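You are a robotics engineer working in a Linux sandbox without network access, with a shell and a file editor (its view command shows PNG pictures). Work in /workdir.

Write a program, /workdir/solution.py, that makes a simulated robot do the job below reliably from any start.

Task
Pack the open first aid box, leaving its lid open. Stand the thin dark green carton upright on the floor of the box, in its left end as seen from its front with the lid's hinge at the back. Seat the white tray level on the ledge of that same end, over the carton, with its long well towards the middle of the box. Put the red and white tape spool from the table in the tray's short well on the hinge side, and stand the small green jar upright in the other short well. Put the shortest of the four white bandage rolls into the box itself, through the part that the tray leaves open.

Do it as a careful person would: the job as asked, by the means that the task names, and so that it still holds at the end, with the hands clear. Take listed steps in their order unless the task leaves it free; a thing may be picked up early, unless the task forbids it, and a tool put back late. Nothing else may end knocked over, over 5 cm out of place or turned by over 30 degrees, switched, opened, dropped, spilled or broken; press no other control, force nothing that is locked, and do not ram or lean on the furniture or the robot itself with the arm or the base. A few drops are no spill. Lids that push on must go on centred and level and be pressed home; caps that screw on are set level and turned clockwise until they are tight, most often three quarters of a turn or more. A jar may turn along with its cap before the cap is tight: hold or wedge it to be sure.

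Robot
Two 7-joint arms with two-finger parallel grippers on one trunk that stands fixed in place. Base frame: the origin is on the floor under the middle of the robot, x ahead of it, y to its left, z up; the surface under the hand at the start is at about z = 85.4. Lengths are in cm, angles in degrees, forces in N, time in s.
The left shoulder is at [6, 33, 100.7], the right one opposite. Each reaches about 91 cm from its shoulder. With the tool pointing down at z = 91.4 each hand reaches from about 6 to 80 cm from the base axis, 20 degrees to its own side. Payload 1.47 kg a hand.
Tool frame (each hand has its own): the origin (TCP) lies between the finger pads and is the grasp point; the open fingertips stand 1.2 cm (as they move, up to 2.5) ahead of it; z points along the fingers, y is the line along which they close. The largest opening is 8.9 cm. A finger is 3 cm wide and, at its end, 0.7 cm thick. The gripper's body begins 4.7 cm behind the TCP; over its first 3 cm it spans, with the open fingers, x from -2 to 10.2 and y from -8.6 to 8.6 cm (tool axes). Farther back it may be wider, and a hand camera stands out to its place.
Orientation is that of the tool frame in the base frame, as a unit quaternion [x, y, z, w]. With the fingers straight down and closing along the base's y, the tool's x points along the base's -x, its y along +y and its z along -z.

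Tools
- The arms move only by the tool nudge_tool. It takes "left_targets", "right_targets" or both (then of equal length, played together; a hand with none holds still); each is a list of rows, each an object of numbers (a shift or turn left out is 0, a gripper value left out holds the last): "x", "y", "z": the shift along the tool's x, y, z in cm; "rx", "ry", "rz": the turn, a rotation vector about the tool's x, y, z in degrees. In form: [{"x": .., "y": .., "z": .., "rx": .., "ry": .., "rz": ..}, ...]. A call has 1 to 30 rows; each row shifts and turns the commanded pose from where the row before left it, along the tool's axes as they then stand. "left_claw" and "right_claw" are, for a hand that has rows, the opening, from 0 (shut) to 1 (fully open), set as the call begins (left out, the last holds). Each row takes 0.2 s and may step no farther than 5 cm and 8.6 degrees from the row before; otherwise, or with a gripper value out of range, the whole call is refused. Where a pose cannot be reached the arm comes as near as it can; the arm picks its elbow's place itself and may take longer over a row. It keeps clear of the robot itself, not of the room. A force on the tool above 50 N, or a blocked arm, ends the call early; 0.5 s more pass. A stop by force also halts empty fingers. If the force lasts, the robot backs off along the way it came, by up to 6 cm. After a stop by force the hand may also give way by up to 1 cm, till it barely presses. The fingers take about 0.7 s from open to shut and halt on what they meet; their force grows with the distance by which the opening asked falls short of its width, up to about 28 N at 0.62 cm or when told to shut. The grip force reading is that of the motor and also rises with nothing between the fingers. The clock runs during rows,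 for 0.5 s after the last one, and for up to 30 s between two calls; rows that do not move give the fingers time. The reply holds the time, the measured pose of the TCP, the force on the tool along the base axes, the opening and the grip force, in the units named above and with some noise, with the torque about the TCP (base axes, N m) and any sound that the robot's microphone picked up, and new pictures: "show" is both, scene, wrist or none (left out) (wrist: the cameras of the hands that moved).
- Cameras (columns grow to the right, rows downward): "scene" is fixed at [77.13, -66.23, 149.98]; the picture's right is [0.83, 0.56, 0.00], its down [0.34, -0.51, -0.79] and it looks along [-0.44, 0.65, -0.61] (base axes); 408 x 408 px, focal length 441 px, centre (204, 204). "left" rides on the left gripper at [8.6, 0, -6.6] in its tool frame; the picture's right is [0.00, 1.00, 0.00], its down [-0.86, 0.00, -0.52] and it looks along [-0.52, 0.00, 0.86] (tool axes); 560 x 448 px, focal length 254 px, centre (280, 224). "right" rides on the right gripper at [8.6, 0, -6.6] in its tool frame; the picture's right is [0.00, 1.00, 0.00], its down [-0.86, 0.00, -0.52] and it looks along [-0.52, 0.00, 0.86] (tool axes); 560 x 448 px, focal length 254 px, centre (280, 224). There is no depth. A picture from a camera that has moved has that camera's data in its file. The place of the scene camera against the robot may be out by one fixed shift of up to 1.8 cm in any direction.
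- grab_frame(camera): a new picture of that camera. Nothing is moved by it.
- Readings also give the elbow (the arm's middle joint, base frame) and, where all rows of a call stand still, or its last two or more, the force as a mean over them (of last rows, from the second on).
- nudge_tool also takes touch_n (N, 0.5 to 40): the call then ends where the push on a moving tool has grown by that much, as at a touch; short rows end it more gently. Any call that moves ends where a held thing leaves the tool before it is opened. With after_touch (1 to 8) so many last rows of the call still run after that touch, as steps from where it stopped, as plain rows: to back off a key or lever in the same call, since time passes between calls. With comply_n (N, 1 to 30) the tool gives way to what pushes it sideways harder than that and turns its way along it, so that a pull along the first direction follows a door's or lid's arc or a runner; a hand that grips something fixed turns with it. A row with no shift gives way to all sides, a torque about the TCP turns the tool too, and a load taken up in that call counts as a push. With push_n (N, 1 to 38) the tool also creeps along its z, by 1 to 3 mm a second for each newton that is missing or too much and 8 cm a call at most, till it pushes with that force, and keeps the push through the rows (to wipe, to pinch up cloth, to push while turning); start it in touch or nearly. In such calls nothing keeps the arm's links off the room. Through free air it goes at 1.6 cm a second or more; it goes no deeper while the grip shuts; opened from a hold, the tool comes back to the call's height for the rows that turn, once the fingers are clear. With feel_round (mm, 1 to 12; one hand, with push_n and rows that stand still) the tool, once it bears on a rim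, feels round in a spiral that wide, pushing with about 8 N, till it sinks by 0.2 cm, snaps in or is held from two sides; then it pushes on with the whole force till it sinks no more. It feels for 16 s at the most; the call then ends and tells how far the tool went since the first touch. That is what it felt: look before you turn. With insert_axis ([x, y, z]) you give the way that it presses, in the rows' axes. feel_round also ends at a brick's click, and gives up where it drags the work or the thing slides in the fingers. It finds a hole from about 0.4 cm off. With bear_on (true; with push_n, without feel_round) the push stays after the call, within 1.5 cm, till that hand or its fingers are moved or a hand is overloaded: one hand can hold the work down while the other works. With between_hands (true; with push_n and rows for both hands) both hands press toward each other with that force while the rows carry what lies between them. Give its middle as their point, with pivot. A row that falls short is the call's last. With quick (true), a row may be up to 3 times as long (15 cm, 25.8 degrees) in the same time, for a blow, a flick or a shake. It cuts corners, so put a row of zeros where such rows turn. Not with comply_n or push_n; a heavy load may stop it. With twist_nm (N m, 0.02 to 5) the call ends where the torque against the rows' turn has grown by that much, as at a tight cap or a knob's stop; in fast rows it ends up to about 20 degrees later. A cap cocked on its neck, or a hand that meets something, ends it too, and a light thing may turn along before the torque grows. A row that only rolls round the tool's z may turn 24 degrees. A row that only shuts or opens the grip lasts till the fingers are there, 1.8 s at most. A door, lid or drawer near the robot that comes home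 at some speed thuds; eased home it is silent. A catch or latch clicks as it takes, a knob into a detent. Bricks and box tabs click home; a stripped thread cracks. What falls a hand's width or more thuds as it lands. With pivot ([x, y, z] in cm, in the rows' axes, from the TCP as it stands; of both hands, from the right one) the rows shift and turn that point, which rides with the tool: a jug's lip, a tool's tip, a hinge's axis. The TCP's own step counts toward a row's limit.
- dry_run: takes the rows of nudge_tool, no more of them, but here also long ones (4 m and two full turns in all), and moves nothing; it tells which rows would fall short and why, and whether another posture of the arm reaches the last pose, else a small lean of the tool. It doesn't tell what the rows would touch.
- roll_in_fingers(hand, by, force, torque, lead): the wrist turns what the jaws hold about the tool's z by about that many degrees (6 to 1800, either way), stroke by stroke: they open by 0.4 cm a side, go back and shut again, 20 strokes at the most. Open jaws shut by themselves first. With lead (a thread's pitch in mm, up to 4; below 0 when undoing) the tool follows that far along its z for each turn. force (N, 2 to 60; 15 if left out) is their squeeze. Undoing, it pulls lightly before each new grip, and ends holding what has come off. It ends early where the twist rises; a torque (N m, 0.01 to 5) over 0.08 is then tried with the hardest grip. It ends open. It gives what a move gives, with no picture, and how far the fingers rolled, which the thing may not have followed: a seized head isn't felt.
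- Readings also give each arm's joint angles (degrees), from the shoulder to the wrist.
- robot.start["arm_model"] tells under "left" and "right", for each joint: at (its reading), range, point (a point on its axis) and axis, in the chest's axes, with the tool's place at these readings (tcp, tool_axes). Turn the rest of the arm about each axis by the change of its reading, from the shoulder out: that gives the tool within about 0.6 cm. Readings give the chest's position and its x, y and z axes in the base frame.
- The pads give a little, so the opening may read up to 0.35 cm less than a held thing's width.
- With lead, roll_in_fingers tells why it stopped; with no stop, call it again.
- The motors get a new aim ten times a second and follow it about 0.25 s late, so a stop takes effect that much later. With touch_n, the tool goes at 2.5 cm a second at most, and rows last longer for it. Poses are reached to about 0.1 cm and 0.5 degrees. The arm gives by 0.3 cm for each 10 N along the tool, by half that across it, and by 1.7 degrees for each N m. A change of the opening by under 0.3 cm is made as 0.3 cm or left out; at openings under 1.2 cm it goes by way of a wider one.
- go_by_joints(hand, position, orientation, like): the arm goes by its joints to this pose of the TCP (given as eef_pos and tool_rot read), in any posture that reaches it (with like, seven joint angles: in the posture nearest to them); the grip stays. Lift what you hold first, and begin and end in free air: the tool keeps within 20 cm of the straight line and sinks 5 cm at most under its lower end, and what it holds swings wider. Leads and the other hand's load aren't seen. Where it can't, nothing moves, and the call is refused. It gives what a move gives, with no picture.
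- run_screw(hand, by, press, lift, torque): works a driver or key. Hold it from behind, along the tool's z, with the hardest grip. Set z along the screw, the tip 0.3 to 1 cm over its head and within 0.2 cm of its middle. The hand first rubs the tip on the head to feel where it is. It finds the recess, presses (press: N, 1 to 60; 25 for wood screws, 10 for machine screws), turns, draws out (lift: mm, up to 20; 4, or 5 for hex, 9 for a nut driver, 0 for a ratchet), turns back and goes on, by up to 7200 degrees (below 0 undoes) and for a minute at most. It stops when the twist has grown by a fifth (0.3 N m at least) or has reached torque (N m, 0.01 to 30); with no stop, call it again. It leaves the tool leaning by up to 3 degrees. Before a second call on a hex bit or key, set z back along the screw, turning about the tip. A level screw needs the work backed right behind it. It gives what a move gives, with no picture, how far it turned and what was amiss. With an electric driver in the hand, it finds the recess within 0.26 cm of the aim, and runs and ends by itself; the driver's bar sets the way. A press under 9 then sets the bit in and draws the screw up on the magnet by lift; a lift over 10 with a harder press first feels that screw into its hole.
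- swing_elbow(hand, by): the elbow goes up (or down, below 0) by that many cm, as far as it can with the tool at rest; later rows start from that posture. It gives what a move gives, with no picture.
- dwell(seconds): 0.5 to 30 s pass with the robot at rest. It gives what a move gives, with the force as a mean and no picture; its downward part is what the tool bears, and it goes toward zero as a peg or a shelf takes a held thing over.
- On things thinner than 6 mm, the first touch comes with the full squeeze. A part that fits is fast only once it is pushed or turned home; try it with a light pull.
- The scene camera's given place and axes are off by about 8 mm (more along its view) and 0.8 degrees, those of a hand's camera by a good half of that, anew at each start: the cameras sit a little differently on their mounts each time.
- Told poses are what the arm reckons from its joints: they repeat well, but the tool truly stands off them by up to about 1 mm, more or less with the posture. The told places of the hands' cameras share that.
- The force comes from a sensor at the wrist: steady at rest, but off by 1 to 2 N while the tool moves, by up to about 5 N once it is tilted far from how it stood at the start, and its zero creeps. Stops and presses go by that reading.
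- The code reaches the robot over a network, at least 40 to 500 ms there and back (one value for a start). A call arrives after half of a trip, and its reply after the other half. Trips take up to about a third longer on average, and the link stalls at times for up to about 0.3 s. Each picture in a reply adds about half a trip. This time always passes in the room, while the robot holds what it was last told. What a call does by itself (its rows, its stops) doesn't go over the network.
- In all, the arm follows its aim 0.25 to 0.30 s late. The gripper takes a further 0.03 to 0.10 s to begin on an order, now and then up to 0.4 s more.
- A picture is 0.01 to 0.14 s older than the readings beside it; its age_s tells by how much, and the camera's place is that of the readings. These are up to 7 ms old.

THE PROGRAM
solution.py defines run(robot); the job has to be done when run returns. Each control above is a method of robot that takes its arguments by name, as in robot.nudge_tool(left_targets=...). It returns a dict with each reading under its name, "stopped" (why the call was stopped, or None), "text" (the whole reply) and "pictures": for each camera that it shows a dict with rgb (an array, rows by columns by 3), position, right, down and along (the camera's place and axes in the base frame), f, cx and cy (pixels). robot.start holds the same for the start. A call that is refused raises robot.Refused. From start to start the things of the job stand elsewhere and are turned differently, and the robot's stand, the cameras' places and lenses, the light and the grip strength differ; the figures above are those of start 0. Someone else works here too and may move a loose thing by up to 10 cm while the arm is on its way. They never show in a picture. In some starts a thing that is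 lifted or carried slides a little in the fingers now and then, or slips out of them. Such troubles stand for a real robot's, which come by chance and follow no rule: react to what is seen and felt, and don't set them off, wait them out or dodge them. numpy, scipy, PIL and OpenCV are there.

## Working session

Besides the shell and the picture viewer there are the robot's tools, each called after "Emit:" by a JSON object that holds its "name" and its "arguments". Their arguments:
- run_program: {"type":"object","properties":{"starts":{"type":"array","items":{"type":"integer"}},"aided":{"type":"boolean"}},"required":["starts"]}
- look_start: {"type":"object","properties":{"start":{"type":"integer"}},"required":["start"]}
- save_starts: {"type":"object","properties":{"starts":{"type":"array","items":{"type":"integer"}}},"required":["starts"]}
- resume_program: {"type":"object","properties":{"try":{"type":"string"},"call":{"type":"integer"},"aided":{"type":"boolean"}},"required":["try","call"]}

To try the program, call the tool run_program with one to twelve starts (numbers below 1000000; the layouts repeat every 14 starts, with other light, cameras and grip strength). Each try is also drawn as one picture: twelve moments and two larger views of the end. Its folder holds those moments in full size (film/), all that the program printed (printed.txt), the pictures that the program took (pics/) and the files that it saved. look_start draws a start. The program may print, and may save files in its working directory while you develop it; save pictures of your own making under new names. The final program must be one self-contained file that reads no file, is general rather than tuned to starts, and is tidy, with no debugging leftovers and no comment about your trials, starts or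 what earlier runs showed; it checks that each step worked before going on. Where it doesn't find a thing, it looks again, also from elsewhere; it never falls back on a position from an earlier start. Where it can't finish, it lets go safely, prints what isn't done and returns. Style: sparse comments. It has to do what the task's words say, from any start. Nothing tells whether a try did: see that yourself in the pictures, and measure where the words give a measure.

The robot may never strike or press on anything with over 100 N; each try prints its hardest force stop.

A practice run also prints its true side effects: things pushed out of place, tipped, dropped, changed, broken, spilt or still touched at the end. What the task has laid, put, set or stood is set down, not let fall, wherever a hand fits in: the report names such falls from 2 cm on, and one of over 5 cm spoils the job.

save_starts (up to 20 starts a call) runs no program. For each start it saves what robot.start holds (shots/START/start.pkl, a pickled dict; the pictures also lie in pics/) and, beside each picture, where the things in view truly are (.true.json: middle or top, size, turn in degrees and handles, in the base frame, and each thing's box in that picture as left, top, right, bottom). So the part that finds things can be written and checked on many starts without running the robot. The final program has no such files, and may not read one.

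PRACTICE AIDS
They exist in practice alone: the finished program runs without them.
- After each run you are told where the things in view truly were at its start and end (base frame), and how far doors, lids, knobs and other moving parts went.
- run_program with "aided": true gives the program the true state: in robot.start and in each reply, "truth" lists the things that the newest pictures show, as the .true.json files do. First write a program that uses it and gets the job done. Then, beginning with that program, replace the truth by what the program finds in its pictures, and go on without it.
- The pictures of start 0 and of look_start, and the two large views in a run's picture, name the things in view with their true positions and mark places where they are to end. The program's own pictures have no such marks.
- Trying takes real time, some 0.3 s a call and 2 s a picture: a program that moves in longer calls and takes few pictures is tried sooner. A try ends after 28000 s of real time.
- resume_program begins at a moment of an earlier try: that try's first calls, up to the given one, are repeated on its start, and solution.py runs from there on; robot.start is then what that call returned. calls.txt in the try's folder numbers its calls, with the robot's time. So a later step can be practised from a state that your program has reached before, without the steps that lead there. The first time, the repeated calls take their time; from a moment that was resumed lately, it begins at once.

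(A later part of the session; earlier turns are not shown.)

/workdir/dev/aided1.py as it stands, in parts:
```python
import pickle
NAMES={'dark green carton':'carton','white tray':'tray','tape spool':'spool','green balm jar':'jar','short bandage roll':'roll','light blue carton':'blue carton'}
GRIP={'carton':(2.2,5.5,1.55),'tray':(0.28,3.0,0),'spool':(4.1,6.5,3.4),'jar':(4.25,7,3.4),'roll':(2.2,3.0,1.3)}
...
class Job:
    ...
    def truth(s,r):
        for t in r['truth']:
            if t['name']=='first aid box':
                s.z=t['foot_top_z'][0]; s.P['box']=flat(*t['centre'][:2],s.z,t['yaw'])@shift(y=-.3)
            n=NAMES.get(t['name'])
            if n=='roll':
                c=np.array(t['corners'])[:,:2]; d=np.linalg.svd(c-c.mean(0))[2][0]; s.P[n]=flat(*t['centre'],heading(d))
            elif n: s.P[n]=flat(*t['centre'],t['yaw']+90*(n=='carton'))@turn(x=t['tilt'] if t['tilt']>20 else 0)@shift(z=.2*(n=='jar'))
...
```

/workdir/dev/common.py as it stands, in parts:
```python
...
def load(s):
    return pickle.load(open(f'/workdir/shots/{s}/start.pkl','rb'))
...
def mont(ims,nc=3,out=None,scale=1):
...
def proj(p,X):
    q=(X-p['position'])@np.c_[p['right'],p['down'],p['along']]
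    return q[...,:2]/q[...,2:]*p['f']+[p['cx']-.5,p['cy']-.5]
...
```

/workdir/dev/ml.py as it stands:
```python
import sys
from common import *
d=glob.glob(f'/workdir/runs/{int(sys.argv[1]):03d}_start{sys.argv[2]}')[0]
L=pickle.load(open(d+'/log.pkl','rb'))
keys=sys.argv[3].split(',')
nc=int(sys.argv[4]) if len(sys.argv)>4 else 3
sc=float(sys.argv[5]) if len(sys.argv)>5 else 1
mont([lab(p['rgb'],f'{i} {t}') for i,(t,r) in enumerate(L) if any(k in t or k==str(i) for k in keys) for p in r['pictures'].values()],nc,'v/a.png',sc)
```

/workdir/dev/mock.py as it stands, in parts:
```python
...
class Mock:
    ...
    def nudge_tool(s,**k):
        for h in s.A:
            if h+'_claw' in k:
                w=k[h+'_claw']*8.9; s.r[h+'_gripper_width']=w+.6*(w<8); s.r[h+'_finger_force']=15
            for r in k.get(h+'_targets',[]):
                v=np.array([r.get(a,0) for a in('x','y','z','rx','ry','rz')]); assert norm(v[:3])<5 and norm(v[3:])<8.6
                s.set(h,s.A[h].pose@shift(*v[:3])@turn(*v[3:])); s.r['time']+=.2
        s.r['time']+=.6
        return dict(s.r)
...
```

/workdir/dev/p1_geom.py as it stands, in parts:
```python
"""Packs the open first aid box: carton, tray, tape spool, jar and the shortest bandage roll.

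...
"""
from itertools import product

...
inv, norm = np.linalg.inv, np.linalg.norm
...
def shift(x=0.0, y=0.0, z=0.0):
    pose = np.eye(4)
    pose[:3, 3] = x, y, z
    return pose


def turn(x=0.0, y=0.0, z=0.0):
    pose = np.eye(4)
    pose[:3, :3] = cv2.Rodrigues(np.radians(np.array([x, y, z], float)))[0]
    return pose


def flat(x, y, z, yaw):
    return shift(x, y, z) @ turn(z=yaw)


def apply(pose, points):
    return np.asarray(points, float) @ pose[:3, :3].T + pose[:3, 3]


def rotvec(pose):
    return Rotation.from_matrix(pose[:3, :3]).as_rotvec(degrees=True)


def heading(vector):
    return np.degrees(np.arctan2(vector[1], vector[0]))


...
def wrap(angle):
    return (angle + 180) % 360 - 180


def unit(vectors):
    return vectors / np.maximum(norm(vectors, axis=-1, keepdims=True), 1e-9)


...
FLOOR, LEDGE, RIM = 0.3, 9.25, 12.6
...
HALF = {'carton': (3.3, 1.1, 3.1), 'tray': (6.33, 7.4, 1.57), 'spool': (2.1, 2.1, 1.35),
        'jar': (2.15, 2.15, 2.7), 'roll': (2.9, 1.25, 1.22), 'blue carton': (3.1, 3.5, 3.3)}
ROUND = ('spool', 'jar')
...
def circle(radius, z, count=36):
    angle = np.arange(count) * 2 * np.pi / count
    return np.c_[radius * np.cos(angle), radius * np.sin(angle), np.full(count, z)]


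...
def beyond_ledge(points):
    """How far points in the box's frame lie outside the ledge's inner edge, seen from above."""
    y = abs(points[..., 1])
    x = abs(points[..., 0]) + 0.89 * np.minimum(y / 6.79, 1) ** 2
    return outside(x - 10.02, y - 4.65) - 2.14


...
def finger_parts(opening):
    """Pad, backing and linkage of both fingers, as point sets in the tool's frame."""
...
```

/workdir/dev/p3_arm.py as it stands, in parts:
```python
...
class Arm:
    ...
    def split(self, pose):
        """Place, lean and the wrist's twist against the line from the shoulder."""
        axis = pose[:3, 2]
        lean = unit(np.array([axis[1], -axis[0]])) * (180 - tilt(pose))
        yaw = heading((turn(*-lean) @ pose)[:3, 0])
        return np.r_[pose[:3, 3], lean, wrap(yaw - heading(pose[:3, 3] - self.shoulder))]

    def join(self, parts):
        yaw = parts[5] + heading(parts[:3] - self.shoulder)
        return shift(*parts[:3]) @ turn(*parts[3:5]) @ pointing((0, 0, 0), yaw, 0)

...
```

```bash
cd /workdir; grep -e TROUBLE -e 'touch on' -e TOPP -e '^short' -e tight runs/00[89]_*/printed.txt | cut -c1-190; cat > dev/t2.py <<'E'
import pickle,glob,numpy as np
from scipy.spatial.transform import Rotation as R
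N={'carton':'dark green carton','tray':'white tray','spool':'tape spool','jar':'green balm jar','roll':'short bandage roll'}
for d in sorted(glob.glob('/workdir/runs/00[89]_*')):
    L=pickle.load(open(d+'/log.pkl','rb')); out=[]; tags=[t for t,_ in L]
    for n in N:
        ih={}
        for t,r in L:
            if t.startswith(n):
                h=list(r['pictures'])[0]; T=[a for a in r['truth'] if a['name']==N[n]]
                if T: ih[t.split()[1]]=(R.from_quat(r[h+'_tool_rot']).inv().apply(np.subtract(T[0]['centre'],r[h+'_eef_pos'])),T[0].get('tilt'))
                if tags.count(n+' above')>1 and t.split()[1] in('above','pre','down'): print('   ',t,T[0]['centre'],T[0].get('yaw'),T[0].get('tilt'),end=';')
        out.append(f"{n} {(ih['hover'][0]-ih['down'][0]).round(1)} {ih['hover'][1]}/{ih['low'][1]}")
    print(d[-8:],' '.join(out))
E
python3 dev/t2.py
```

```text
runs/008_start1/printed.txt:TROUBLE tray it slipped out of the fingers 88.4 [40.28, 6.56, 105.16] [33.01, -40.0, 113.59] stopped in row 15 (left hand): the held thing left the tool; the comm
runs/008_start4/printed.txt:TROUBLE carton it slipped out of the fingers 52.3 [39.96, 17.81, 106.31] [32.98, -39.99, 113.32] stopped in row 10 (left hand): the held thing left the tool; the 
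runs/008_start4/printed.txt:TROUBLE tray it slipped out of the fingers 93.4 [28.13, 5.91, 101.09] [32.99, -39.99, 113.32] stopped in row 5 (left hand): the held thing left the tool; the comm
runs/009_start17/printed.txt:TROUBLE tray MOVED 100.1 [30.74, -7.84, 96.09] [32.99, -40.0, 113.73] None
runs/009_start21/printed.txt:TROUBLE carton it slipped out of the fingers 71.8 [44.04, 9.54, 105.29] [33.0, -39.99, 112.31] stopped in row 10 (left hand): the held thing left the tool; the c
runs/009_start21/printed.txt:TROUBLE jar it slipped out of the fingers 182.5 [32.97, 40.04, 112.28] [34.35, -18.97, 102.34] stopped in row 6 (right hand): the held thing left the tool; the c
8_start0 carton [-0.  -0.   0.1] 1/1 tray [ 0.1 -0.  -0.2] 1/1 spool [-0.   0.1  0. ] 0/0 jar [ 0.1  0.1 -0. ] 0/0 roll [0.2 0.1 0.2] None/None
    tray above [31.9, 6.7, 87.2] 94.0 0;    tray pre [31.9, 6.7, 87.2] 94.0 0;    tray down [31.9, 6.7, 87.2] 94.0 0;    tray above [38.0, 5.9, 87.2] 122.0 0;    tray pre [38.0, 5.9, 87.2] 122.0 0;    tray down [38.0, 5.9, 87.2] 122.0 0;8_start1 carton [ 0.1 -0.  -0.2] 0/0 tray [-0.1  0.1 -0. ] 0/0 spool [0.1 0.  0. ] 0/0 jar [-0.2 -0.   0.2] 3/6 roll [-0.   0.2  0.1] None/None
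8_start2 carton [-0.   0.  -0.1] 0/0 tray [-0.  0.  0.] 0/0 spool [-0.   0.   0.1] 0/0 jar [ 0.  0. -0.] 0/0 roll [-0.1  0.1  0. ] None/None
    carton above [34.1, 20.1, 88.4] -83.0 0;    carton pre [34.1, 20.1, 88.4] -83.0 0;    carton down [34.1, 20.1, 88.4] -83.0 0;    carton above [36.6, 19.0, 88.4] -93.0 0;    carton pre [36.6, 19.0, 88.4] -93.0 0;    carton down [36.6, 19.0, 88.4] -93.0 0;    tray above [28.1, 5.9, 86.8] 44.0 0;    tray pre [28.1, 5.9, 86.8] 44.0 0;    tray down [28.1, 5.9, 86.8] 44.0 0;    tray above [28.2, 5.7, 86.8] 44.0 0;    tray pre [28.2, 5.7, 86.8] 44.0 0;    tray down [28.2, 5.7, 86.8] 44.0 0;8_start4 carton [-0.1 -0.   0. ] 0/0 tray [-0. -0. -0.] 0/0 spool [ 0.1  0.  -0. ] 0/0 jar [-0.2  0.1  0.3] 4/4 roll [-0.   0.   0.2] None/None
8_start8 carton [ 0.  -0.1  1. ] 0/0 tray [-0.1  0.1  0. ] 0/1 spool [ 0.  -0.1 -0.1] 0/0 jar [-0.2  0.   0.1] 2/2 roll [-0.1  0.   0.1] None/None
_start10 carton [ 0.  0. -0.] 0/0 tray [ 0.1 -0.1 -0.1] 0/1 spool [0.  0.1 0.1] 0/0 jar [0.1 0.1 0.1] 1/0 roll [ 0.  -0.1  0.2] None/None
_start11 carton [-0.  0. -0.] 0/0 tray [ 0. -0.  0.] 1/0 spool [ 0. -0.  0.] 0/0 jar [-0. -0. -0.] 1/0 roll [0.  0.1 0.1] None/None
_start13 carton [-0.   0.   0.1] 0/0 tray [-0.1 -0.1 -0. ] 0/0 spool [-0.   0.  -0.1] 0/0 jar [-0.2 -0.   0.4] 1/1 roll [0.1 0.1 0.1] None/None
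    tray above [31.1, -7.6, 87.3] 36.0 0;    tray pre [30.2, -13.8, 87.3] 34.0 0;    tray above [30.2, -13.8, 87.3] 34.0 0;    tray pre [30.2, -13.8, 87.3] 34.0 0;    tray down [30.2, -13.8, 87.3] 34.0 0;_start17 carton [-0.1 -0.   0. ] 0/1 tray [-0.1 -0.1 -0. ] 0/0 spool [-0.1  0.1  0. ] 1/0 jar [0. 0. 0.] 0/0 roll [-0.   0.1  0. ] None/None
_start19 carton [ 0.  0. -0.] 0/0 tray [-0.   0.   0.1] 0/0 spool [-0.1  0.1 -0. ] 0/0 jar [-0.2  0.   0.7] 4/4 roll [-0.   0.1  0.2] None/None
    carton above [38.2, 13.3, 87.4] -96.0 0;    carton pre [38.2, 13.3, 87.4] -96.0 0;    carton down [38.2, 13.3, 87.4] -96.0 0;    carton above [40.9, 12.0, 87.4] -104.0 0;    carton pre [40.9, 12.0, 87.4] -104.0 0;    carton down [40.9, 12.0, 87.4] -104.0 0;    jar above [33.7, -20.4, 86.8] -96.0 0;    jar pre [33.7, -20.4, 86.8] -96.0 0;    jar down [33.7, -20.4, 86.8] -96.0 0;    jar above [34.2, -20.8, 86.8] -102.0 0;    jar pre [34.2, -20.8, 86.8] -102.0 0;    jar down [34.2, -20.8, 86.8] -102.0 0;_start21 carton [-0.1 -0.1  0.5] 0/0 tray [-0.  0.  0.] 1/0 spool [-0. -0.  0.] 0/0 jar [ 0.  0. -0.] 1/1 roll [0.  0.1 0.1] None/None
_start26 carton [0.  0.  0.1] 0/0 tray [-0.2  0.   0.6] 1/2 spool [-0. -0.  0.] 0/0 jar [ 0.   0.1 -0. ] 0/0 roll [ 0. -0.  0.] None/None
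9_start6 carton [-0.   0.1 -0. ] 1/0 tray [-0.1  0.   0. ] 0/0 spool [-0.  -0.   0.1] 0/0 jar [ 0.1 -0.  -0. ] 0/0 roll [-0.1  0.1  0.1] None/None
9_start9 carton [ 0.1  0.1 -0.1] 1/1 tray [-0.1  0.1 -0. ] 0/0 spool [ 0.  -0.1 -0. ] 0/0 jar [-0.  0. -0.] 0/0 roll [-0.   0.2  0.1] None/None
```

```bash
cd /workdir/dev; python3 ml.py 9 26 'pre,down,hover,low,after' 5 0.66
```

```text
(no output)
```

View /workdir/dev/v/a.png

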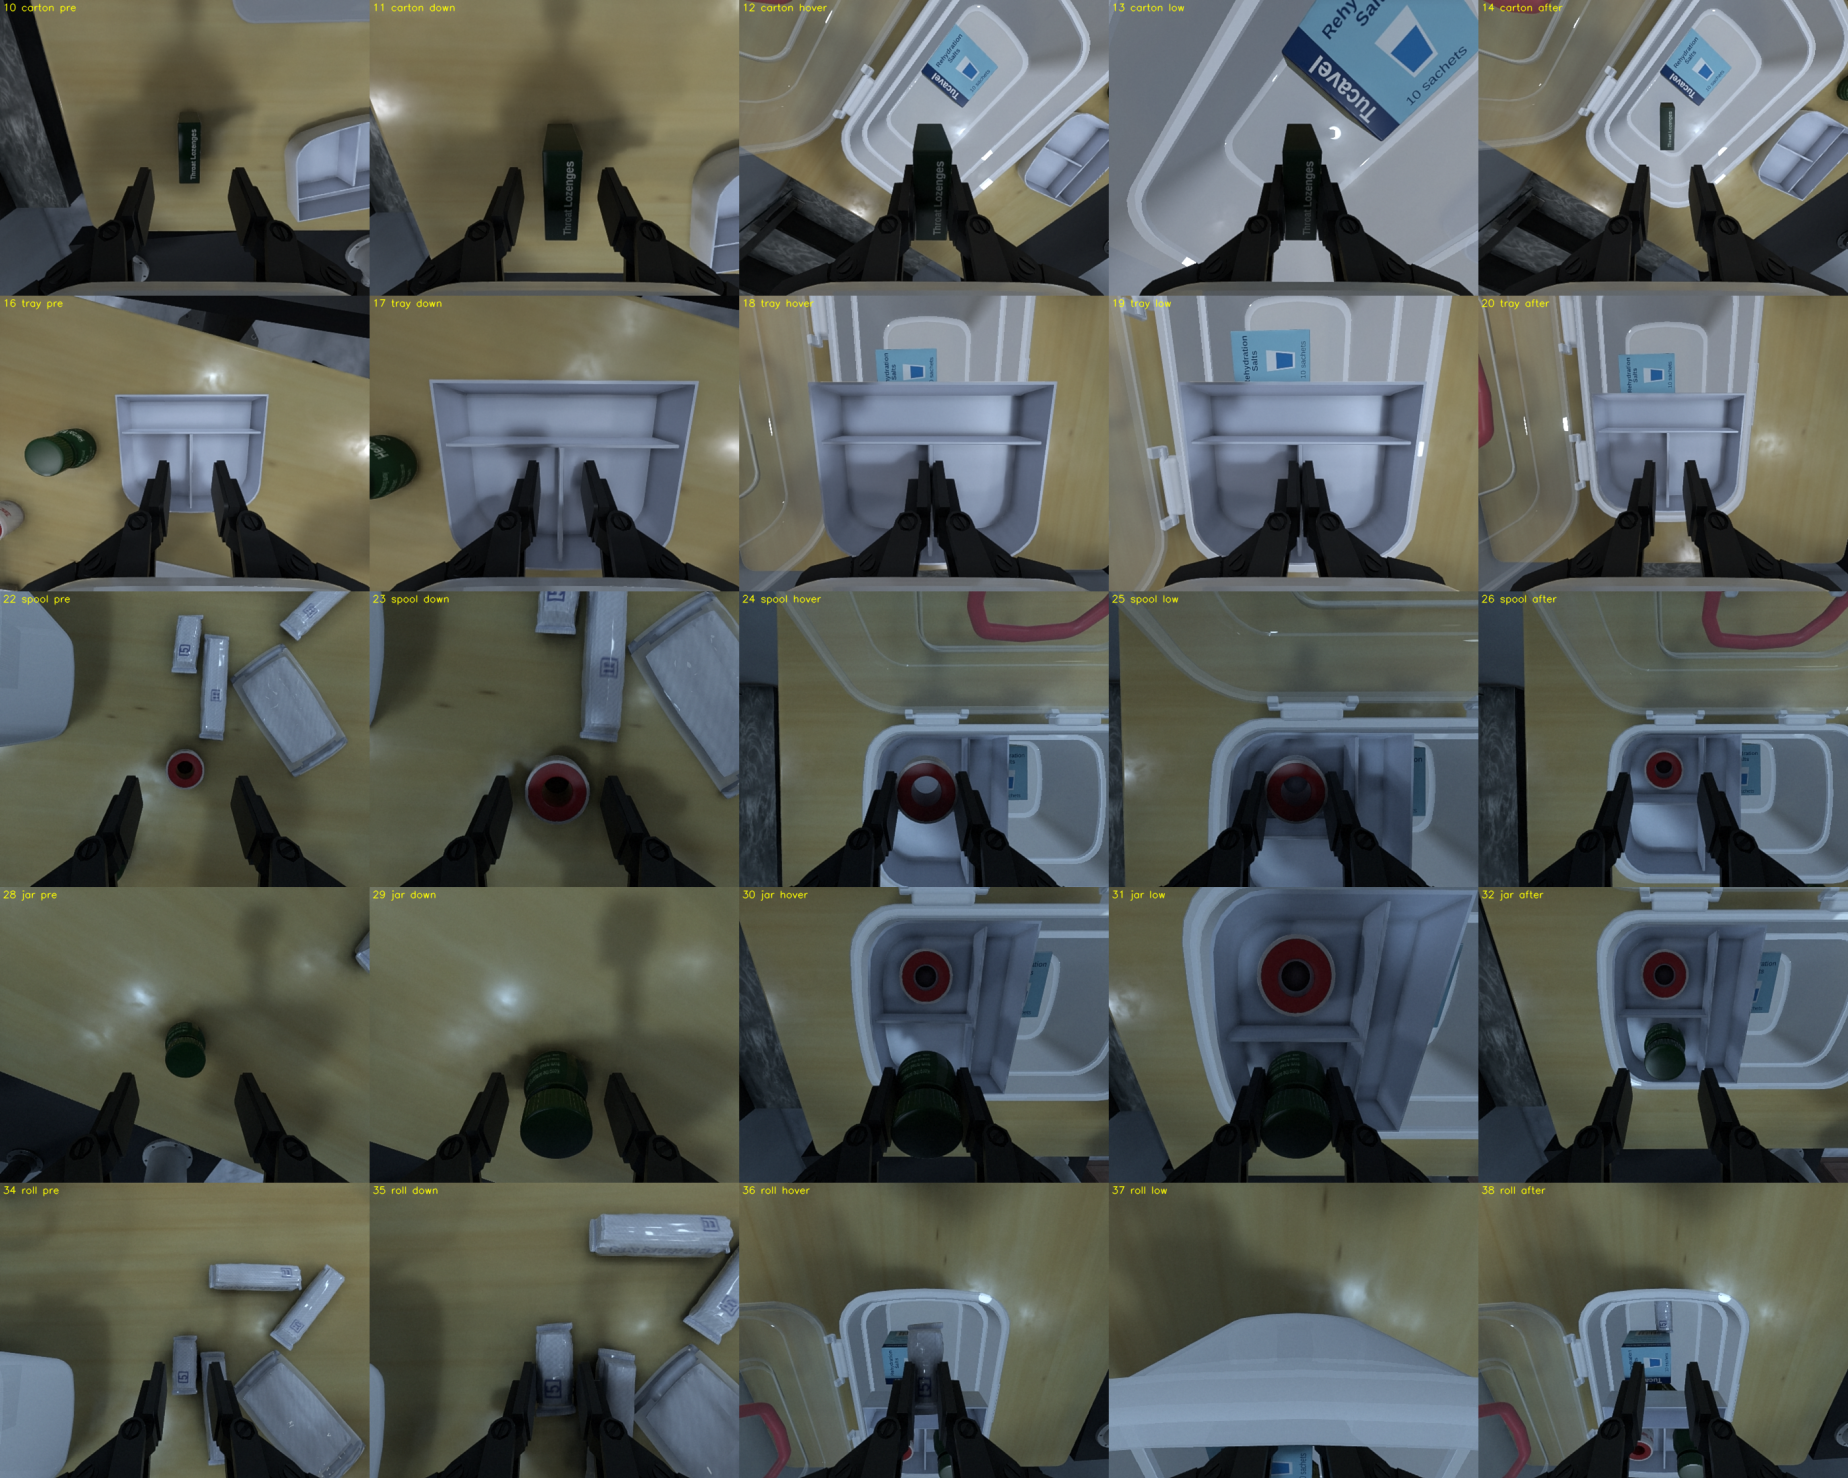

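```bash
cd /workdir/dev; cat > p2_vision.py <<'E'


# ---------------------------------------------------------------- pictures

def blur(image, sigma):
    return cv2.GaussianBlur(image, (0, 0), sigma)


def disc(radius):
    return cv2.getStructuringElement(cv2.MORPH_ELLIPSE, (2 * int(radius) + 1,) * 2)


def ramp(values, zero, one):
    return np.clip((values - zero) / (one - zero), 0, 1)


def sample(image, pixels):
    return cv2.remap(image, pixels.astype(np.float32), None, cv2.INTER_LINEAR)


class Camera:
    """What is learnt about a hand's camera: how it sits on its mount, and its white balance."""

    def __init__(self):
        self.mount = np.eye(4)
        self.gain = None


class Picture:
    def __init__(self, shot, camera, tool, opening):
        self.camera, self.tool = camera, tool
        self.raw = shot['rgb'].astype(np.float32)
        self.told = shift(*shot['position'])
        self.told[:3, :3] = np.c_[shot['right'], shot['down'], shot['along']]
        self.focal, self.centre = shot['f'], np.array([shot['cx'], shot['cy']]) - 0.5
        self.channels = {}
        self.free = np.zeros(self.raw.shape[:2], np.uint8)
        self.free[2:-32, 2:-2] = 1
        self.free = self.without([apply(tool, part) for part in finger_parts(opening)], 9).free

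    @property
    def pose(self):
        return self.told @ self.camera.mount

    def project(self, points):
        seen = apply(inv(self.pose), points)
        return seen[..., :2] / np.maximum(seen[..., 2:], 0.5) * self.focal + self.centre

    def at_height(self, pixel, z):
        ray = self.pose[:3, :3] @ np.r_[pixel - self.centre, self.focal]
        return self.pose[:3, 3] + ray * (z - self.pose[2, 3]) / min(ray[2], -1)

    def scale(self, pose):
        """Pixels per cm at that place."""
        return self.focal / max((inv(self.pose) @ pose)[2, 3], 3)

    def without(self, solids, margin=3):
        """The same picture with all that lies behind these point sets left out."""
        covered = np.zeros_like(self.free)
        for points in solids:
            cv2.fillConvexPoly(covered, cv2.convexHull(self.project(points).round().astype(np.int32)), 1)
        other = copy(self)
        other.free = self.free & ~cv2.dilate(covered, disc(margin))
        return other

    def channel(self, name):
        if name not in self.channels:
            self.channels[name] = CHANNELS[name](*cv2.split(self.raw * self.camera.gain.astype(np.float32)))
        return self.channels[name]


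def wood_gain(raw):
    """Gains that bring the table's wood to a standard colour."""
    r, g, b = cv2.split(blur(raw, 2))
    wood = raw[(r > 1.15 * b) & (g > 1.15 * b) & (r > 0.85 * g) & (g > 35)]
    return np.array([0.9, 0.75, 0.45]) / np.percentile(wood, 65, axis=0) if len(wood) > 2000 else np.full(3, 1 / 170)


CHANNELS = {
    'light': lambda r, g, b: np.log((r + g + b) / 3 + 0.1) * 2.5,
    'white': lambda r, g, b: ramp((b - 0.55 * r) / (b + 0.25), 0, 0.5) * 1.5,
}


# ---------------------------------------------------------------- outlines
# An outline runs anticlockwise; its sign is 1 where the channel is brighter inside.

def quarter(length, width, radius, bow):
    arc = np.radians(np.linspace(0, 90, 9))
    y = np.r_[np.linspace(0.25, width - radius, 9)[:-1], width - radius * (1 - np.sin(arc)), np.full(16, width)]
    x = np.r_[np.full(8, length), length - radius * (1 - np.cos(arc)), np.linspace(length - radius, 0.25, 17)[1:]]
    return np.c_[x - bow * (y / width) ** 2 * np.minimum(x / (length - radius), 1), y]


def left_end(*shape):
    return np.r_[quarter(*shape)[::-1] * (-1, 1), -quarter(*shape)]


def edge(z, *lines):
    """Points and tangents of level lines."""
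    lines = [np.c_[line, np.full(len(line), z)] for line in lines]
    return np.vstack(lines), np.vstack([unit(np.gradient(line, axis=0)) for line in lines])


def box_ring(z, *shape):
    return edge(z, left_end(*shape), -left_end(*shape))


def tray_ring(z, back, front, width, radius):
    return edge(z, left_end(back + front, width, radius, 0.89) + (front, 0),
                np.linspace((front, 0.3 - width), (front, width - 0.3), 25))


RIM_OUTSIDE = box_ring(12.35, 13.67, 8.29, 2.98, 0.9)
RIM_INSIDE = box_ring(12.09, 13.02, 7.65, 2.69, 0.91)
BOX_BANDS = [(box_ring(9.38, 12.7, 7.32, 2.48, 0.89), 1), (box_ring(9.31, 12.16, 6.79, 2.14, 0.89), -1),
             (box_ring(0.5, 11.76, 6.37, 1.88, 0.9), 1), (box_ring(0.11, 11.21, 5.84, 1.56, 0.89), -1)]
TRAY_OUTSIDE = tray_ring(1.63, 6.29, 6.37, 7.42, 2.53)
TRAY_INSIDE = tray_ring(1.63, 6.09, 6.17, 7.2, 2.38)
TRAY_BOTTOM = tray_ring(-1.18, 5.77, 5.86, 6.88, 2.21)


def inward(ring, eye):
    """How far the eye stands inside each point's wall."""
    return np.cross(ring[1], eye - ring[0])[:, 2]


def only(ring, keep):
    return ring[0][keep], ring[1][keep]


def box_edges(eye):
    edges = [(RIM_OUTSIDE, 'white', 1), (RIM_INSIDE, 'light', -1)]
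    for ring, sign in BOX_BANDS:
        at_rim = ring[0] + (eye - ring[0]) * (RIM - ring[0][0, 2]) / max(eye[2] - ring[0][0, 2], 1)
        edges.append((only(ring, beyond_ledge(at_rim) < 0.6), 'light', sign))
    return edges


def tray_edges(eye):
    return [(only(TRAY_OUTSIDE, inward(TRAY_OUTSIDE, eye) > -1), 'white', 1),
            (only(TRAY_INSIDE, inward(TRAY_INSIDE, eye) > 1), 'light', -1),
            (only(TRAY_BOTTOM, inward(TRAY_BOTTOM, eye) > 1), 'light', 1)]


def edges_of(name, eye):
    return {'box': box_edges, 'tray': tray_edges}[name](eye)


# ---------------------------------------------------------------- fitting

class Match:
    """A thing's edges in one picture, sought within `reach` cm of where the pose puts them."""

    def __init__(self, picture, name, pose, reach):
        self.picture, self.sought = picture, 0
        reach = np.clip(round(reach * picture.scale(pose)), 2, 24)
        across = np.arange(-reach - 1.5, reach + 1.6, 0.5)
        found = [np.zeros((0, 7))]
        for (points, tangents), channel, sign in edges_of(name, (inv(pose) @ picture.pose)[:3, 3]):
            if len(points):
                pixels = picture.project(apply(pose, points))
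                along = unit(picture.project(apply(pose, points + 0.01 * tangents)) - pixels)
                normals = along[:, ::-1] * (1, -1)
                lines = pixels[:, None] + normals[:, None] * across[:, None]
                profile = np.mean([sample(picture.channel(channel), lines + along[:, None] * side)
                                   for side in (-1.5, -0.5, 0.5, 1.5)], axis=0)
                free = sample(picture.free, lines) > 0
                slope = sign * (profile[:, 4:] - profile[:, :-4]) * (free[:, 4:] & free[:, :-4])
                peak = slope[:, 1:-1].argmax(axis=1) + 1
                before, top, after = (slope[np.arange(len(peak)), peak + i] for i in (-1, 0, 1))
                offset = across[peak + 2] + 0.25 * (before - after) / np.minimum(before - 2 * top + after, -1e-4)
                shown = free[:, len(across) // 2 - 4] & free[:, len(across) // 2 + 4]
                good = shown & (top > 0.05) & (top >= np.maximum(before, after)) & (np.minimum(before, after) > 0)
                found.append(np.c_[points, pixels + normals * offset[:, None], normals][good])
                self.sought += shown.sum()
        self.points, self.pixels, self.normals = np.split(np.vstack(found), (3, 5), axis=1)

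    def misses(self, pose):
        return ((self.picture.project(apply(pose, self.points)) - self.pixels) * self.normals).sum(axis=1)


def nudged(pose, change):
    return pose @ shift(*change[:3]) @ turn(*change[3:])


def softened(misses, scale):
    return np.sign(misses) * np.sqrt(np.log1p((misses / scale) ** 2))


def support(pictures, name, pose, within=1.2):
    """The share of the thing's visible edges that lie where the pose puts them."""
    matches = [Match(picture, name, pose, 0.1) for picture in pictures]
    return sum((abs(m.misses(pose)) < within).sum() for m in matches) / max(sum(m.sought for m in matches), 25)


def fit(pictures, name, pose, slack, reaches=(0.8, 0.4, 0.2)):
    """Moves the pose onto the edges; `slack` is how freely it may shift and turn along its own axes."""
    change, slack = np.zeros(np.count_nonzero(slack)), np.diag(slack)[np.flatnonzero(slack)]
    for reach in reaches:
        matches = [Match(picture, name, nudged(pose, change @ slack), reach) for picture in pictures]

        def residuals(values):
            moved = nudged(pose, values @ slack)
            return np.concatenate([softened(m.misses(moved), 0.3 + 0.2 * reach * m.picture.scale(pose))
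                                   for m in matches] + [values])
        change = least_squares(residuals, change, max_nfev=12).x
    return nudged(pose, change @ slack)


def calibrate(pictures, box):
    """Fits the box's pose together with the way the cameras sit on their mounts."""
    cameras = list(dict.fromkeys(picture.camera for picture in pictures))
    spread = np.array([0.3, 0.3, 0.4, 0.4, 0.4, 0.4])

    def place(values):
        for camera, change in zip(cameras, values[4:].reshape(-1, 6)):
            camera.mount = nudged(np.eye(4), change * spread)
        return box @ flat(*values[:4])

    free = (1, 1, 1, 1, 1, 3)
    matches = [Match(p, 'box', fit([p], 'box', box, free, (0.6, 0.4, 0.3, 0.2)), 0.2) for p in pictures]

    def residuals(values):
        pose = place(values)
        return np.concatenate([m.misses(pose) for m in matches] + [values[4:]] * 9)
    return place(least_squares(residuals, np.zeros(4 + 6 * len(cameras)), loss='soft_l1').x)


def search_outline(picture, ring, z, yaws, count=4, density=2.5):
    """The likeliest level poses of a white outline whose frame lies at height z."""
    x, y = np.meshgrid(np.arange(5, 95, 1 / density), np.arange(-65, 55, 1 / density))
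    grid = np.dstack([x, y, np.full_like(x, z + ring[0][0, 2])])
    pixels = picture.project(grid)
    plan = blur(sample(blur(picture.channel('white'), 1), pixels), 0.7)
    slope = np.dstack(np.gradient(plan)[::-1]) * cv2.erode(sample(picture.free, pixels), disc(2))[..., None]
    slope = (slope / (norm(slope, axis=2, keepdims=True) + 0.06)).astype(np.float32)
    size = int(norm(ring[0][:, :2], axis=1).max() * density) + 2
    scores = []
    for yaw in yaws:
        cells = (apply(turn(z=yaw), ring[0])[:, :2] * density).round().astype(int) + size
        stamp = np.zeros((2 * size + 1, 2 * size + 1, 2), np.float32)
        np.add.at(stamp, (cells[:, 1], cells[:, 0]), apply(turn(z=yaw + 90), ring[1])[:, :2])
        scores.append(cv2.matchTemplate(slope, stamp, cv2.TM_CCORR))
    scores, poses = np.array(scores), []
    for _ in range(count):
        k, row, column = np.unravel_index(scores.argmax(), scores.shape)
        poses.append(flat(*grid[row + size, column + size, :2], z, yaws[k]))
        scores[abs(wrap(yaws - yaws[k])) < 40, max(row - 5, 0):row + 6, max(column - 5, 0):column + 6] = 0
    return poses
E
sed -i 's/^from itertools import product/from copy import copy\nfrom itertools import product/' p1_geom.py
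cat > vv.py <<'E'
import os; os.environ['OMP_NUM_THREADS']='1'
from common import *
import time,sys
exec(open('/workdir/dev/p1_geom.py').read()); exec(compile(open('/workdir/dev/p2_vision.py').read(),'p2_vision.py','exec'))
np.set_printoptions(precision=2,suppress=True,linewidth=220); cv2.setNumThreads(1)
NAMES={'dark green carton':'carton','white tray':'tray','tape spool':'spool','green balm jar':'jar','short bandage roll':'roll','light blue carton':'blue carton'}
def poses(r):
    P={}
    for t in r['truth']:
        if t['name']=='first aid box': P['box']=flat(*t['centre'][:2],t['foot_top_z'][0],t['yaw'])@shift(y=-.3)
        n=NAMES.get(t['name'])
        if n=='roll':
            c=np.array(t['corners'])[:,:2]; d=np.linalg.svd(c-c.mean(0))[2][0]; P[n]=flat(*t['centre'],heading(d))
        elif n: P[n]=flat(*t['centre'],t['yaw']+90*(n=='carton'))@shift(z=.2*(n=='jar'))
    return P
RUNS=sorted(glob.glob('/workdir/runs/00[89]_*'))
def loadrun(d,cal=True):
    L=pickle.load(open(d+'/log.pkl','rb')); C={'left':Camera(),'right':Camera()}; out=[]; P=poses(L[0][1])
    for t,r in L[1:]:
        (h,s),=r['pictures'].items()
        T=shift(*r[h+'_eef_pos']); T[:3,:3]=Rotation.from_quat(r[h+'_tool_rot']).as_matrix()
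        p=Picture(s,C[h],T,r[h+'_gripper_width']); p.tag=t; p.hand=h; P={**P,**poses(r)}; p.P=P; p.seen=poses(r); out.append(p)
        if C[h].gain is None: C[h].gain=wood_gain(p.raw)
    if cal and os.path.exists(d+'/cal.pkl'):
        m,B=pickle.load(open(d+'/cal.pkl','rb'))
        for h in C: C[h].mount=m[h]
        for p in out: p.B=B
    return out,C
def err(T,G):
    D=inv(G)@T; return np.r_[D[:3,3],rotvec(D)]
def draw(p,things,k=1,crop=None):
    im=np.clip(p.raw*p.camera.gain*200,0,255).astype('u1'); im[p.free==0]=im[p.free==0]//2+np.array([40,0,40],'u1')
    im=cv2.resize(im,None,fx=k,fy=k,interpolation=cv2.INTER_CUBIC)
    for n,T in things:
        if T is None: continue
        for (pts,_),_,_ in edges_of(n,(inv(T)@p.pose)[:3,3]):
            for u in (p.project(apply(T,pts))+.5)*k: cv2.circle(im,tuple(np.clip(u,-9,9999).astype(int)),0 if k<2 else 1,(255,0,255),-1)
    if crop:
        c=(p.project(crop[0][:3,3])+.5)*k; im=cv2.getRectSubPix(im,(crop[1],crop[1]),tuple(map(float,c.round()+.5)))
    return im
E
cat > t3.py <<'E'
from vv import *
ims=[]
for d in RUNS:
    ps,C=loadrun(d,False); t0=time.time()
    for p in ps:
        if p.tag=='survey':
            c=search_outline(p,RIM_OUTSIDE,85.4,np.arange(-180,0,3.),2); f=[fit([p],'box',T,(1,1,1,0,0,3)) for T in c]; s=[support([p],'box',T) for T in f]
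            B=f[np.argmax(s)]; print(np.array(s),err(B,p.P['box'])[[0,1,2,5]],end=' ')
            if len(ims)<6: ims.append(draw(p,[('box',B)]))
    t1=time.time()
    cal=[p for p in ps if p.tag in('cal','survey')]
    B=calibrate(cal,B);B=calibrate(cal,B)
    print('\n',d[-8:],err(B,p.P['box'])[[0,1,2,5]],[err(c.mount,np.eye(4)) for c in C.values()],np.array([support([p],'box',B) for p in cal]),round(t1-t0,1),round(time.time()-t1,1))
    pickle.dump(({h:C[h].mount for h in C},B),open(d+'/cal.pkl','wb'))
mont(ims,3,'v/a.png')
E
python3 t3.py
```

```text
[0.92 0.5 ] [-0.37 -0.15  0.48  0.24] [0.86 0.42] [-0.48  0.09  0.07  0.51] 
 8_start0 [-0.04 -0.07 -0.3   0.5 ] [array([ 0.22,  0.01,  0.14, -0.22,  0.12, -0.06]), array([-0.11, -0.14,  0.61,  0.08,  0.6 , -0.18])] [0.93 0.93 0.94 0.93 0.85 0.93 0.9  0.86] 0.6 0.7
[0.83 0.47] [-0.07  0.35  0.19 -0.81] [0.89 0.44] [ 0.05  0.21 -0.16  0.3 ] 
 8_start1 [ 0.02 -0.11 -0.12  0.21] [array([ 0.04,  0.54, -0.03,  0.21, -0.1 , -0.13]), array([ 0.16,  0.35,  0.22,  0.06,  0.17, -0.89])] [0.84 0.95 0.94 0.94 0.92 0.94 0.93 0.93] 0.6 0.7
[0.89 0.45] [ 0.15 -0.28  0.45  0.66] [0.93 0.44] [-0.37 -0.74 -0.01 -0.04] 
 8_start2 [ 0.02 -0.02 -0.01  0.11] [array([ 0.46, -0.43,  0.05,  0.31,  0.04, -0.14]), array([-0.08, -0.16,  0.33, -0.14, -0.12,  0.56])] [0.87 0.94 0.94 0.94 0.91 0.94 0.93 0.95] 0.6 0.7
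[0.95 0.54] [ 0.61  0.08 -0.58 -0.65] [0.94 0.54] [ 0.44  0.33  0.31 -0.79] 
 8_start4 [-0.01  0.   -0.06 -0.34] [array([ 0.04,  0.56,  0.36,  0.15, -0.49, -0.54]), array([-0.37, -0.09, -0.52, -0.21, -0.19, -0.33])] [0.94 0.94 0.95 0.9  0.94 0.94 0.93 0.93] 0.5 0.7
[0.91 0.45] [ 0.2  -0.38 -0.51  0.1 ] [0.9  0.49] [-0.71  0.14 -0.21  0.07] 
 8_start8 [-0.01 -0.02 -0.37 -0.1 ] [array([ 0.23,  0.01,  0.26, -0.04,  0.5 ,  0.26]), array([-0.06, -0.32, -0.27, -0.22, -0.16,  0.36])] [0.88 0.94 0.94 0.94 0.9  0.93 0.92 0.93] 0.5 0.8
[0.85 0.43] [ 0.39 -0.62  0.27 -0.05] [0.85 0.46] [-0.35  0.37 -0.02 -0.  ] 
 _start10 [-0.05 -0.06  0.05 -0.45] [array([ 0.22,  0.01, -0.17, -0.42, -0.04,  0.47]), array([-0.49, -0.11,  0.36,  0.44, -0.05,  0.47])] [0.87 0.94 0.94 0.95 0.86 0.94 0.93 0.94] 0.5 0.7
[0.83 0.44] [ 0.14 -0.04  0.48  0.49] [0.96 0.52] [ 0.29  0.28 -0.4   0.45] 
 _start11 [-0.03 -0.08 -0.11 -0.06] [array([-0.21,  0.25, -0.35, -0.1 , -0.23,  0.41]), array([-0.14,  0.33,  0.59,  0.13, -0.11,  0.59])] [0.84 0.95 0.95 0.95 0.96 0.94 0.93 0.93] 0.5 0.7
[0.91 0.49] [ 0.28 -0.51 -0.22 -0.34] [0.84 0.48] [ 0.35  0.34 -0.45  0.05] 
 _start13 [ 0.07  0.   -0.06 -0.25] [array([-0.34,  0.07, -0.51, -0.27, -0.08,  0.17]), array([-0.07, -0.47, -0.2 ,  0.02, -0.07, -0.08])] [0.9  0.94 0.94 0.94 0.83 0.95 0.93 0.94] 0.5 0.7
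[0.96 0.56] [-0.07 -0.38 -0.8   0.08] [0.87 0.44] [-0.49  0.72  0.53 -0.14] 
 _start17 [0.07 0.08 0.04 0.06] [array([ 0.25,  0.19,  0.22, -0.76,  0.13, -0.08]), array([-0.09,  2.03,  1.03,  2.93,  0.78, -0.78])] [0.36 0.14 0.24 0.27 0.8  0.93 0.93 0.92] 0.5 0.8
[0.89 0.47] [ 0.06  0.58  0.66 -0.45] [0.87 0.44] [-0.66  0.09  0.52 -0.6 ] 
 _start19 [-0.06 -0.06  0.01 -0.29] [array([ 0.37,  0.16,  0.58, -0.07,  0.31, -0.18]), array([ 0.09,  0.2 ,  0.5 , -0.59, -0.25, -0.17])] [0.92 0.94 0.94 0.93 0.87 0.95 0.93 0.94] 0.5 0.7
[0.94 0.52] [-0.24  0.06 -0.07  0.36] [0.9  0.45] [0.02 0.33 0.35 0.4 ] 
 _start21 [-0.03 -0.07 -0.14  0.03] [array([-0.01,  0.36,  0.41,  0.05, -0.16,  0.2 ]), array([0.14, 0.22, 0.08, 0.03, 0.03, 0.37])] [0.94 0.94 0.94 0.95 0.89 0.94 0.92 0.95] 0.5 0.7
[0.91 0.47] [ 0.26 -0.6  -0.06  0.04] [0.76 0.31] [ 0.56  0.52 -0.03  0.21] 
 _start26 [ 0.01  0.04 -0.12  0.12] [array([-0.34,  0.27, -0.21, -0.27, -0.36, -0.  ]), array([-0.08, -0.45,  0.07,  0.25, -0.07, -0.11])] [0.86 0.86 0.92 0.95 0.76 0.93 0.93 0.92] 0.5 0.8
[0.9  0.48] [-0.07  0.17 -0.41 -0.06] [0.92 0.48] [-0.46 -0.41  0.28  0.16] 
 9_start6 [-0.02  0.03  0.02 -0.11] [array([ 0.44, -0.41,  0.18,  0.04, -0.06,  0.22]), array([ 0.13,  0.33, -0.41,  0.15, -0.08,  0.06])] [0.9  0.95 0.94 0.94 0.91 0.94 0.93 0.95] 0.5 0.7
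[0.95 0.52] [0.31 0.38 0.45 0.28] [0.94 0.55] [ 0.12  0.24  0.29 -0.42] 
 9_start9 [-0.07 -0.08 -0.02 -0.23] [array([-0.27,  0.28,  0.32, -0.09,  0.08, -0.21]), array([-0.62,  0.34,  0.37, -0.27,  0.15,  0.56])] [0.94 0.95 0.94 0.92 0.94 0.94 0.93 0.95] 0.5 0.7
```

View /workdir/dev/v/a.png

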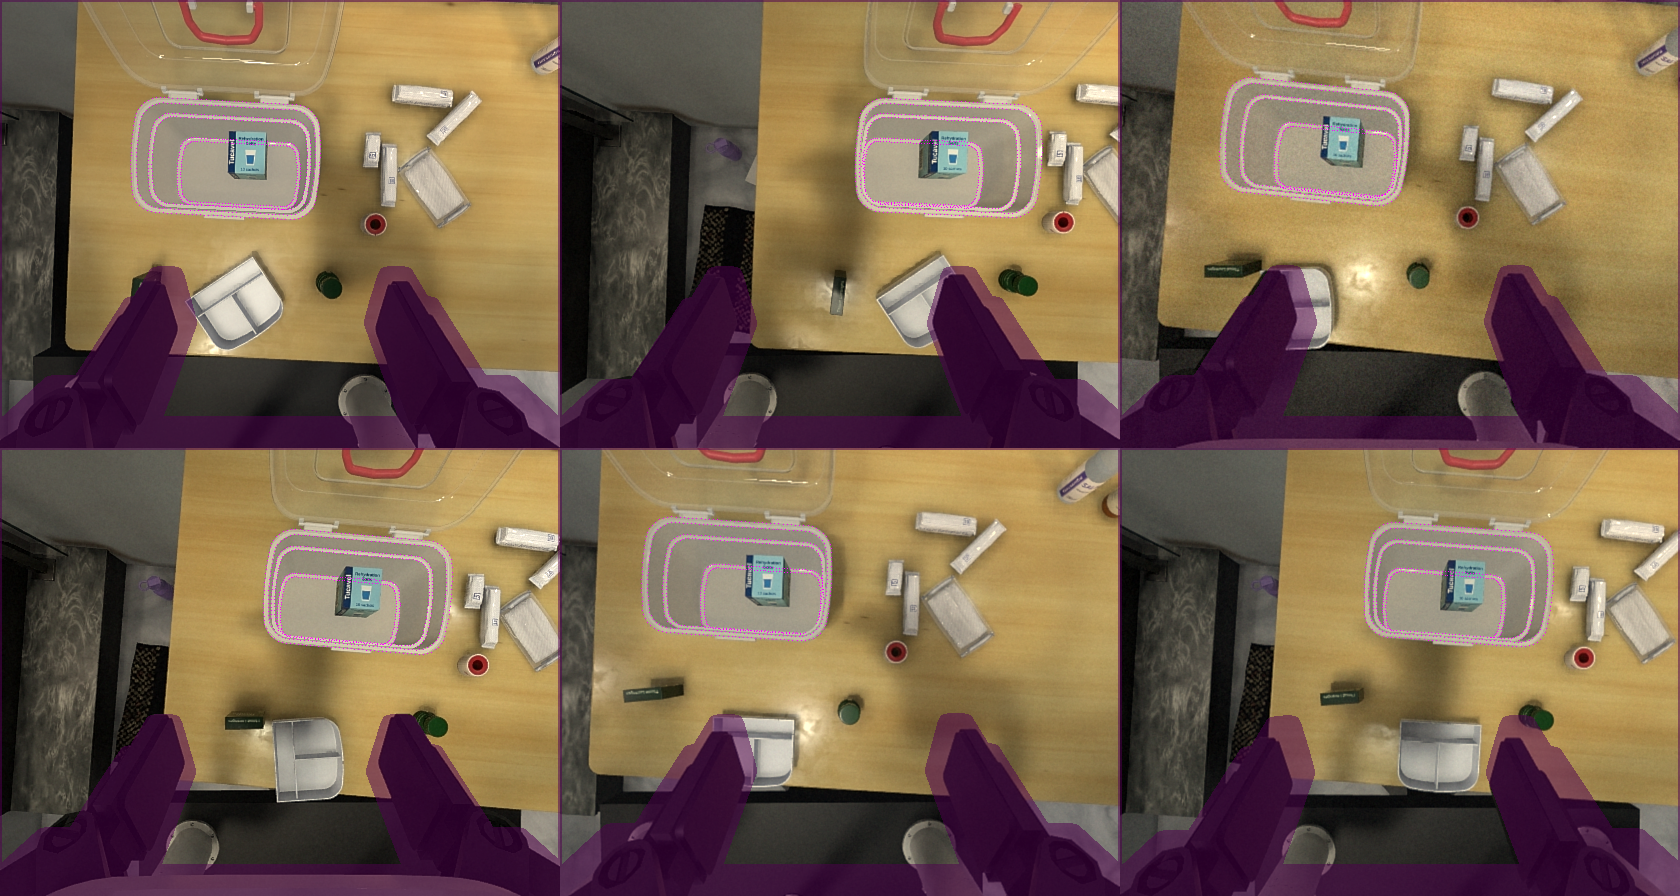

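```bash
cd /workdir/dev; cat > t4.py <<'E'
from vv import *
ims=[]
for d in RUNS[1:4]:
    ps,C=loadrun(d)
    for p in [p for p in ps if p.tag in('roll above',)]+[ps[7]]:
        im=cv2.resize((np.clip(p.raw*p.camera.gain,0,1)**.5*255).astype('u1'),None,fx=3,fy=3,interpolation=cv2.INTER_CUBIC)
        for part in finger_parts(8.88)[:2]:
            for u in (p.project(apply(p.tool,part))+.5)*3: cv2.circle(im,tuple(u.astype(int)),2,(255,0,255),-1)
        ims.append(im[3*255:3*375,3*130:3*430])
mont(ims,2,'v/a.png')
E
python3 t4.py
```

```text
(no output)
```

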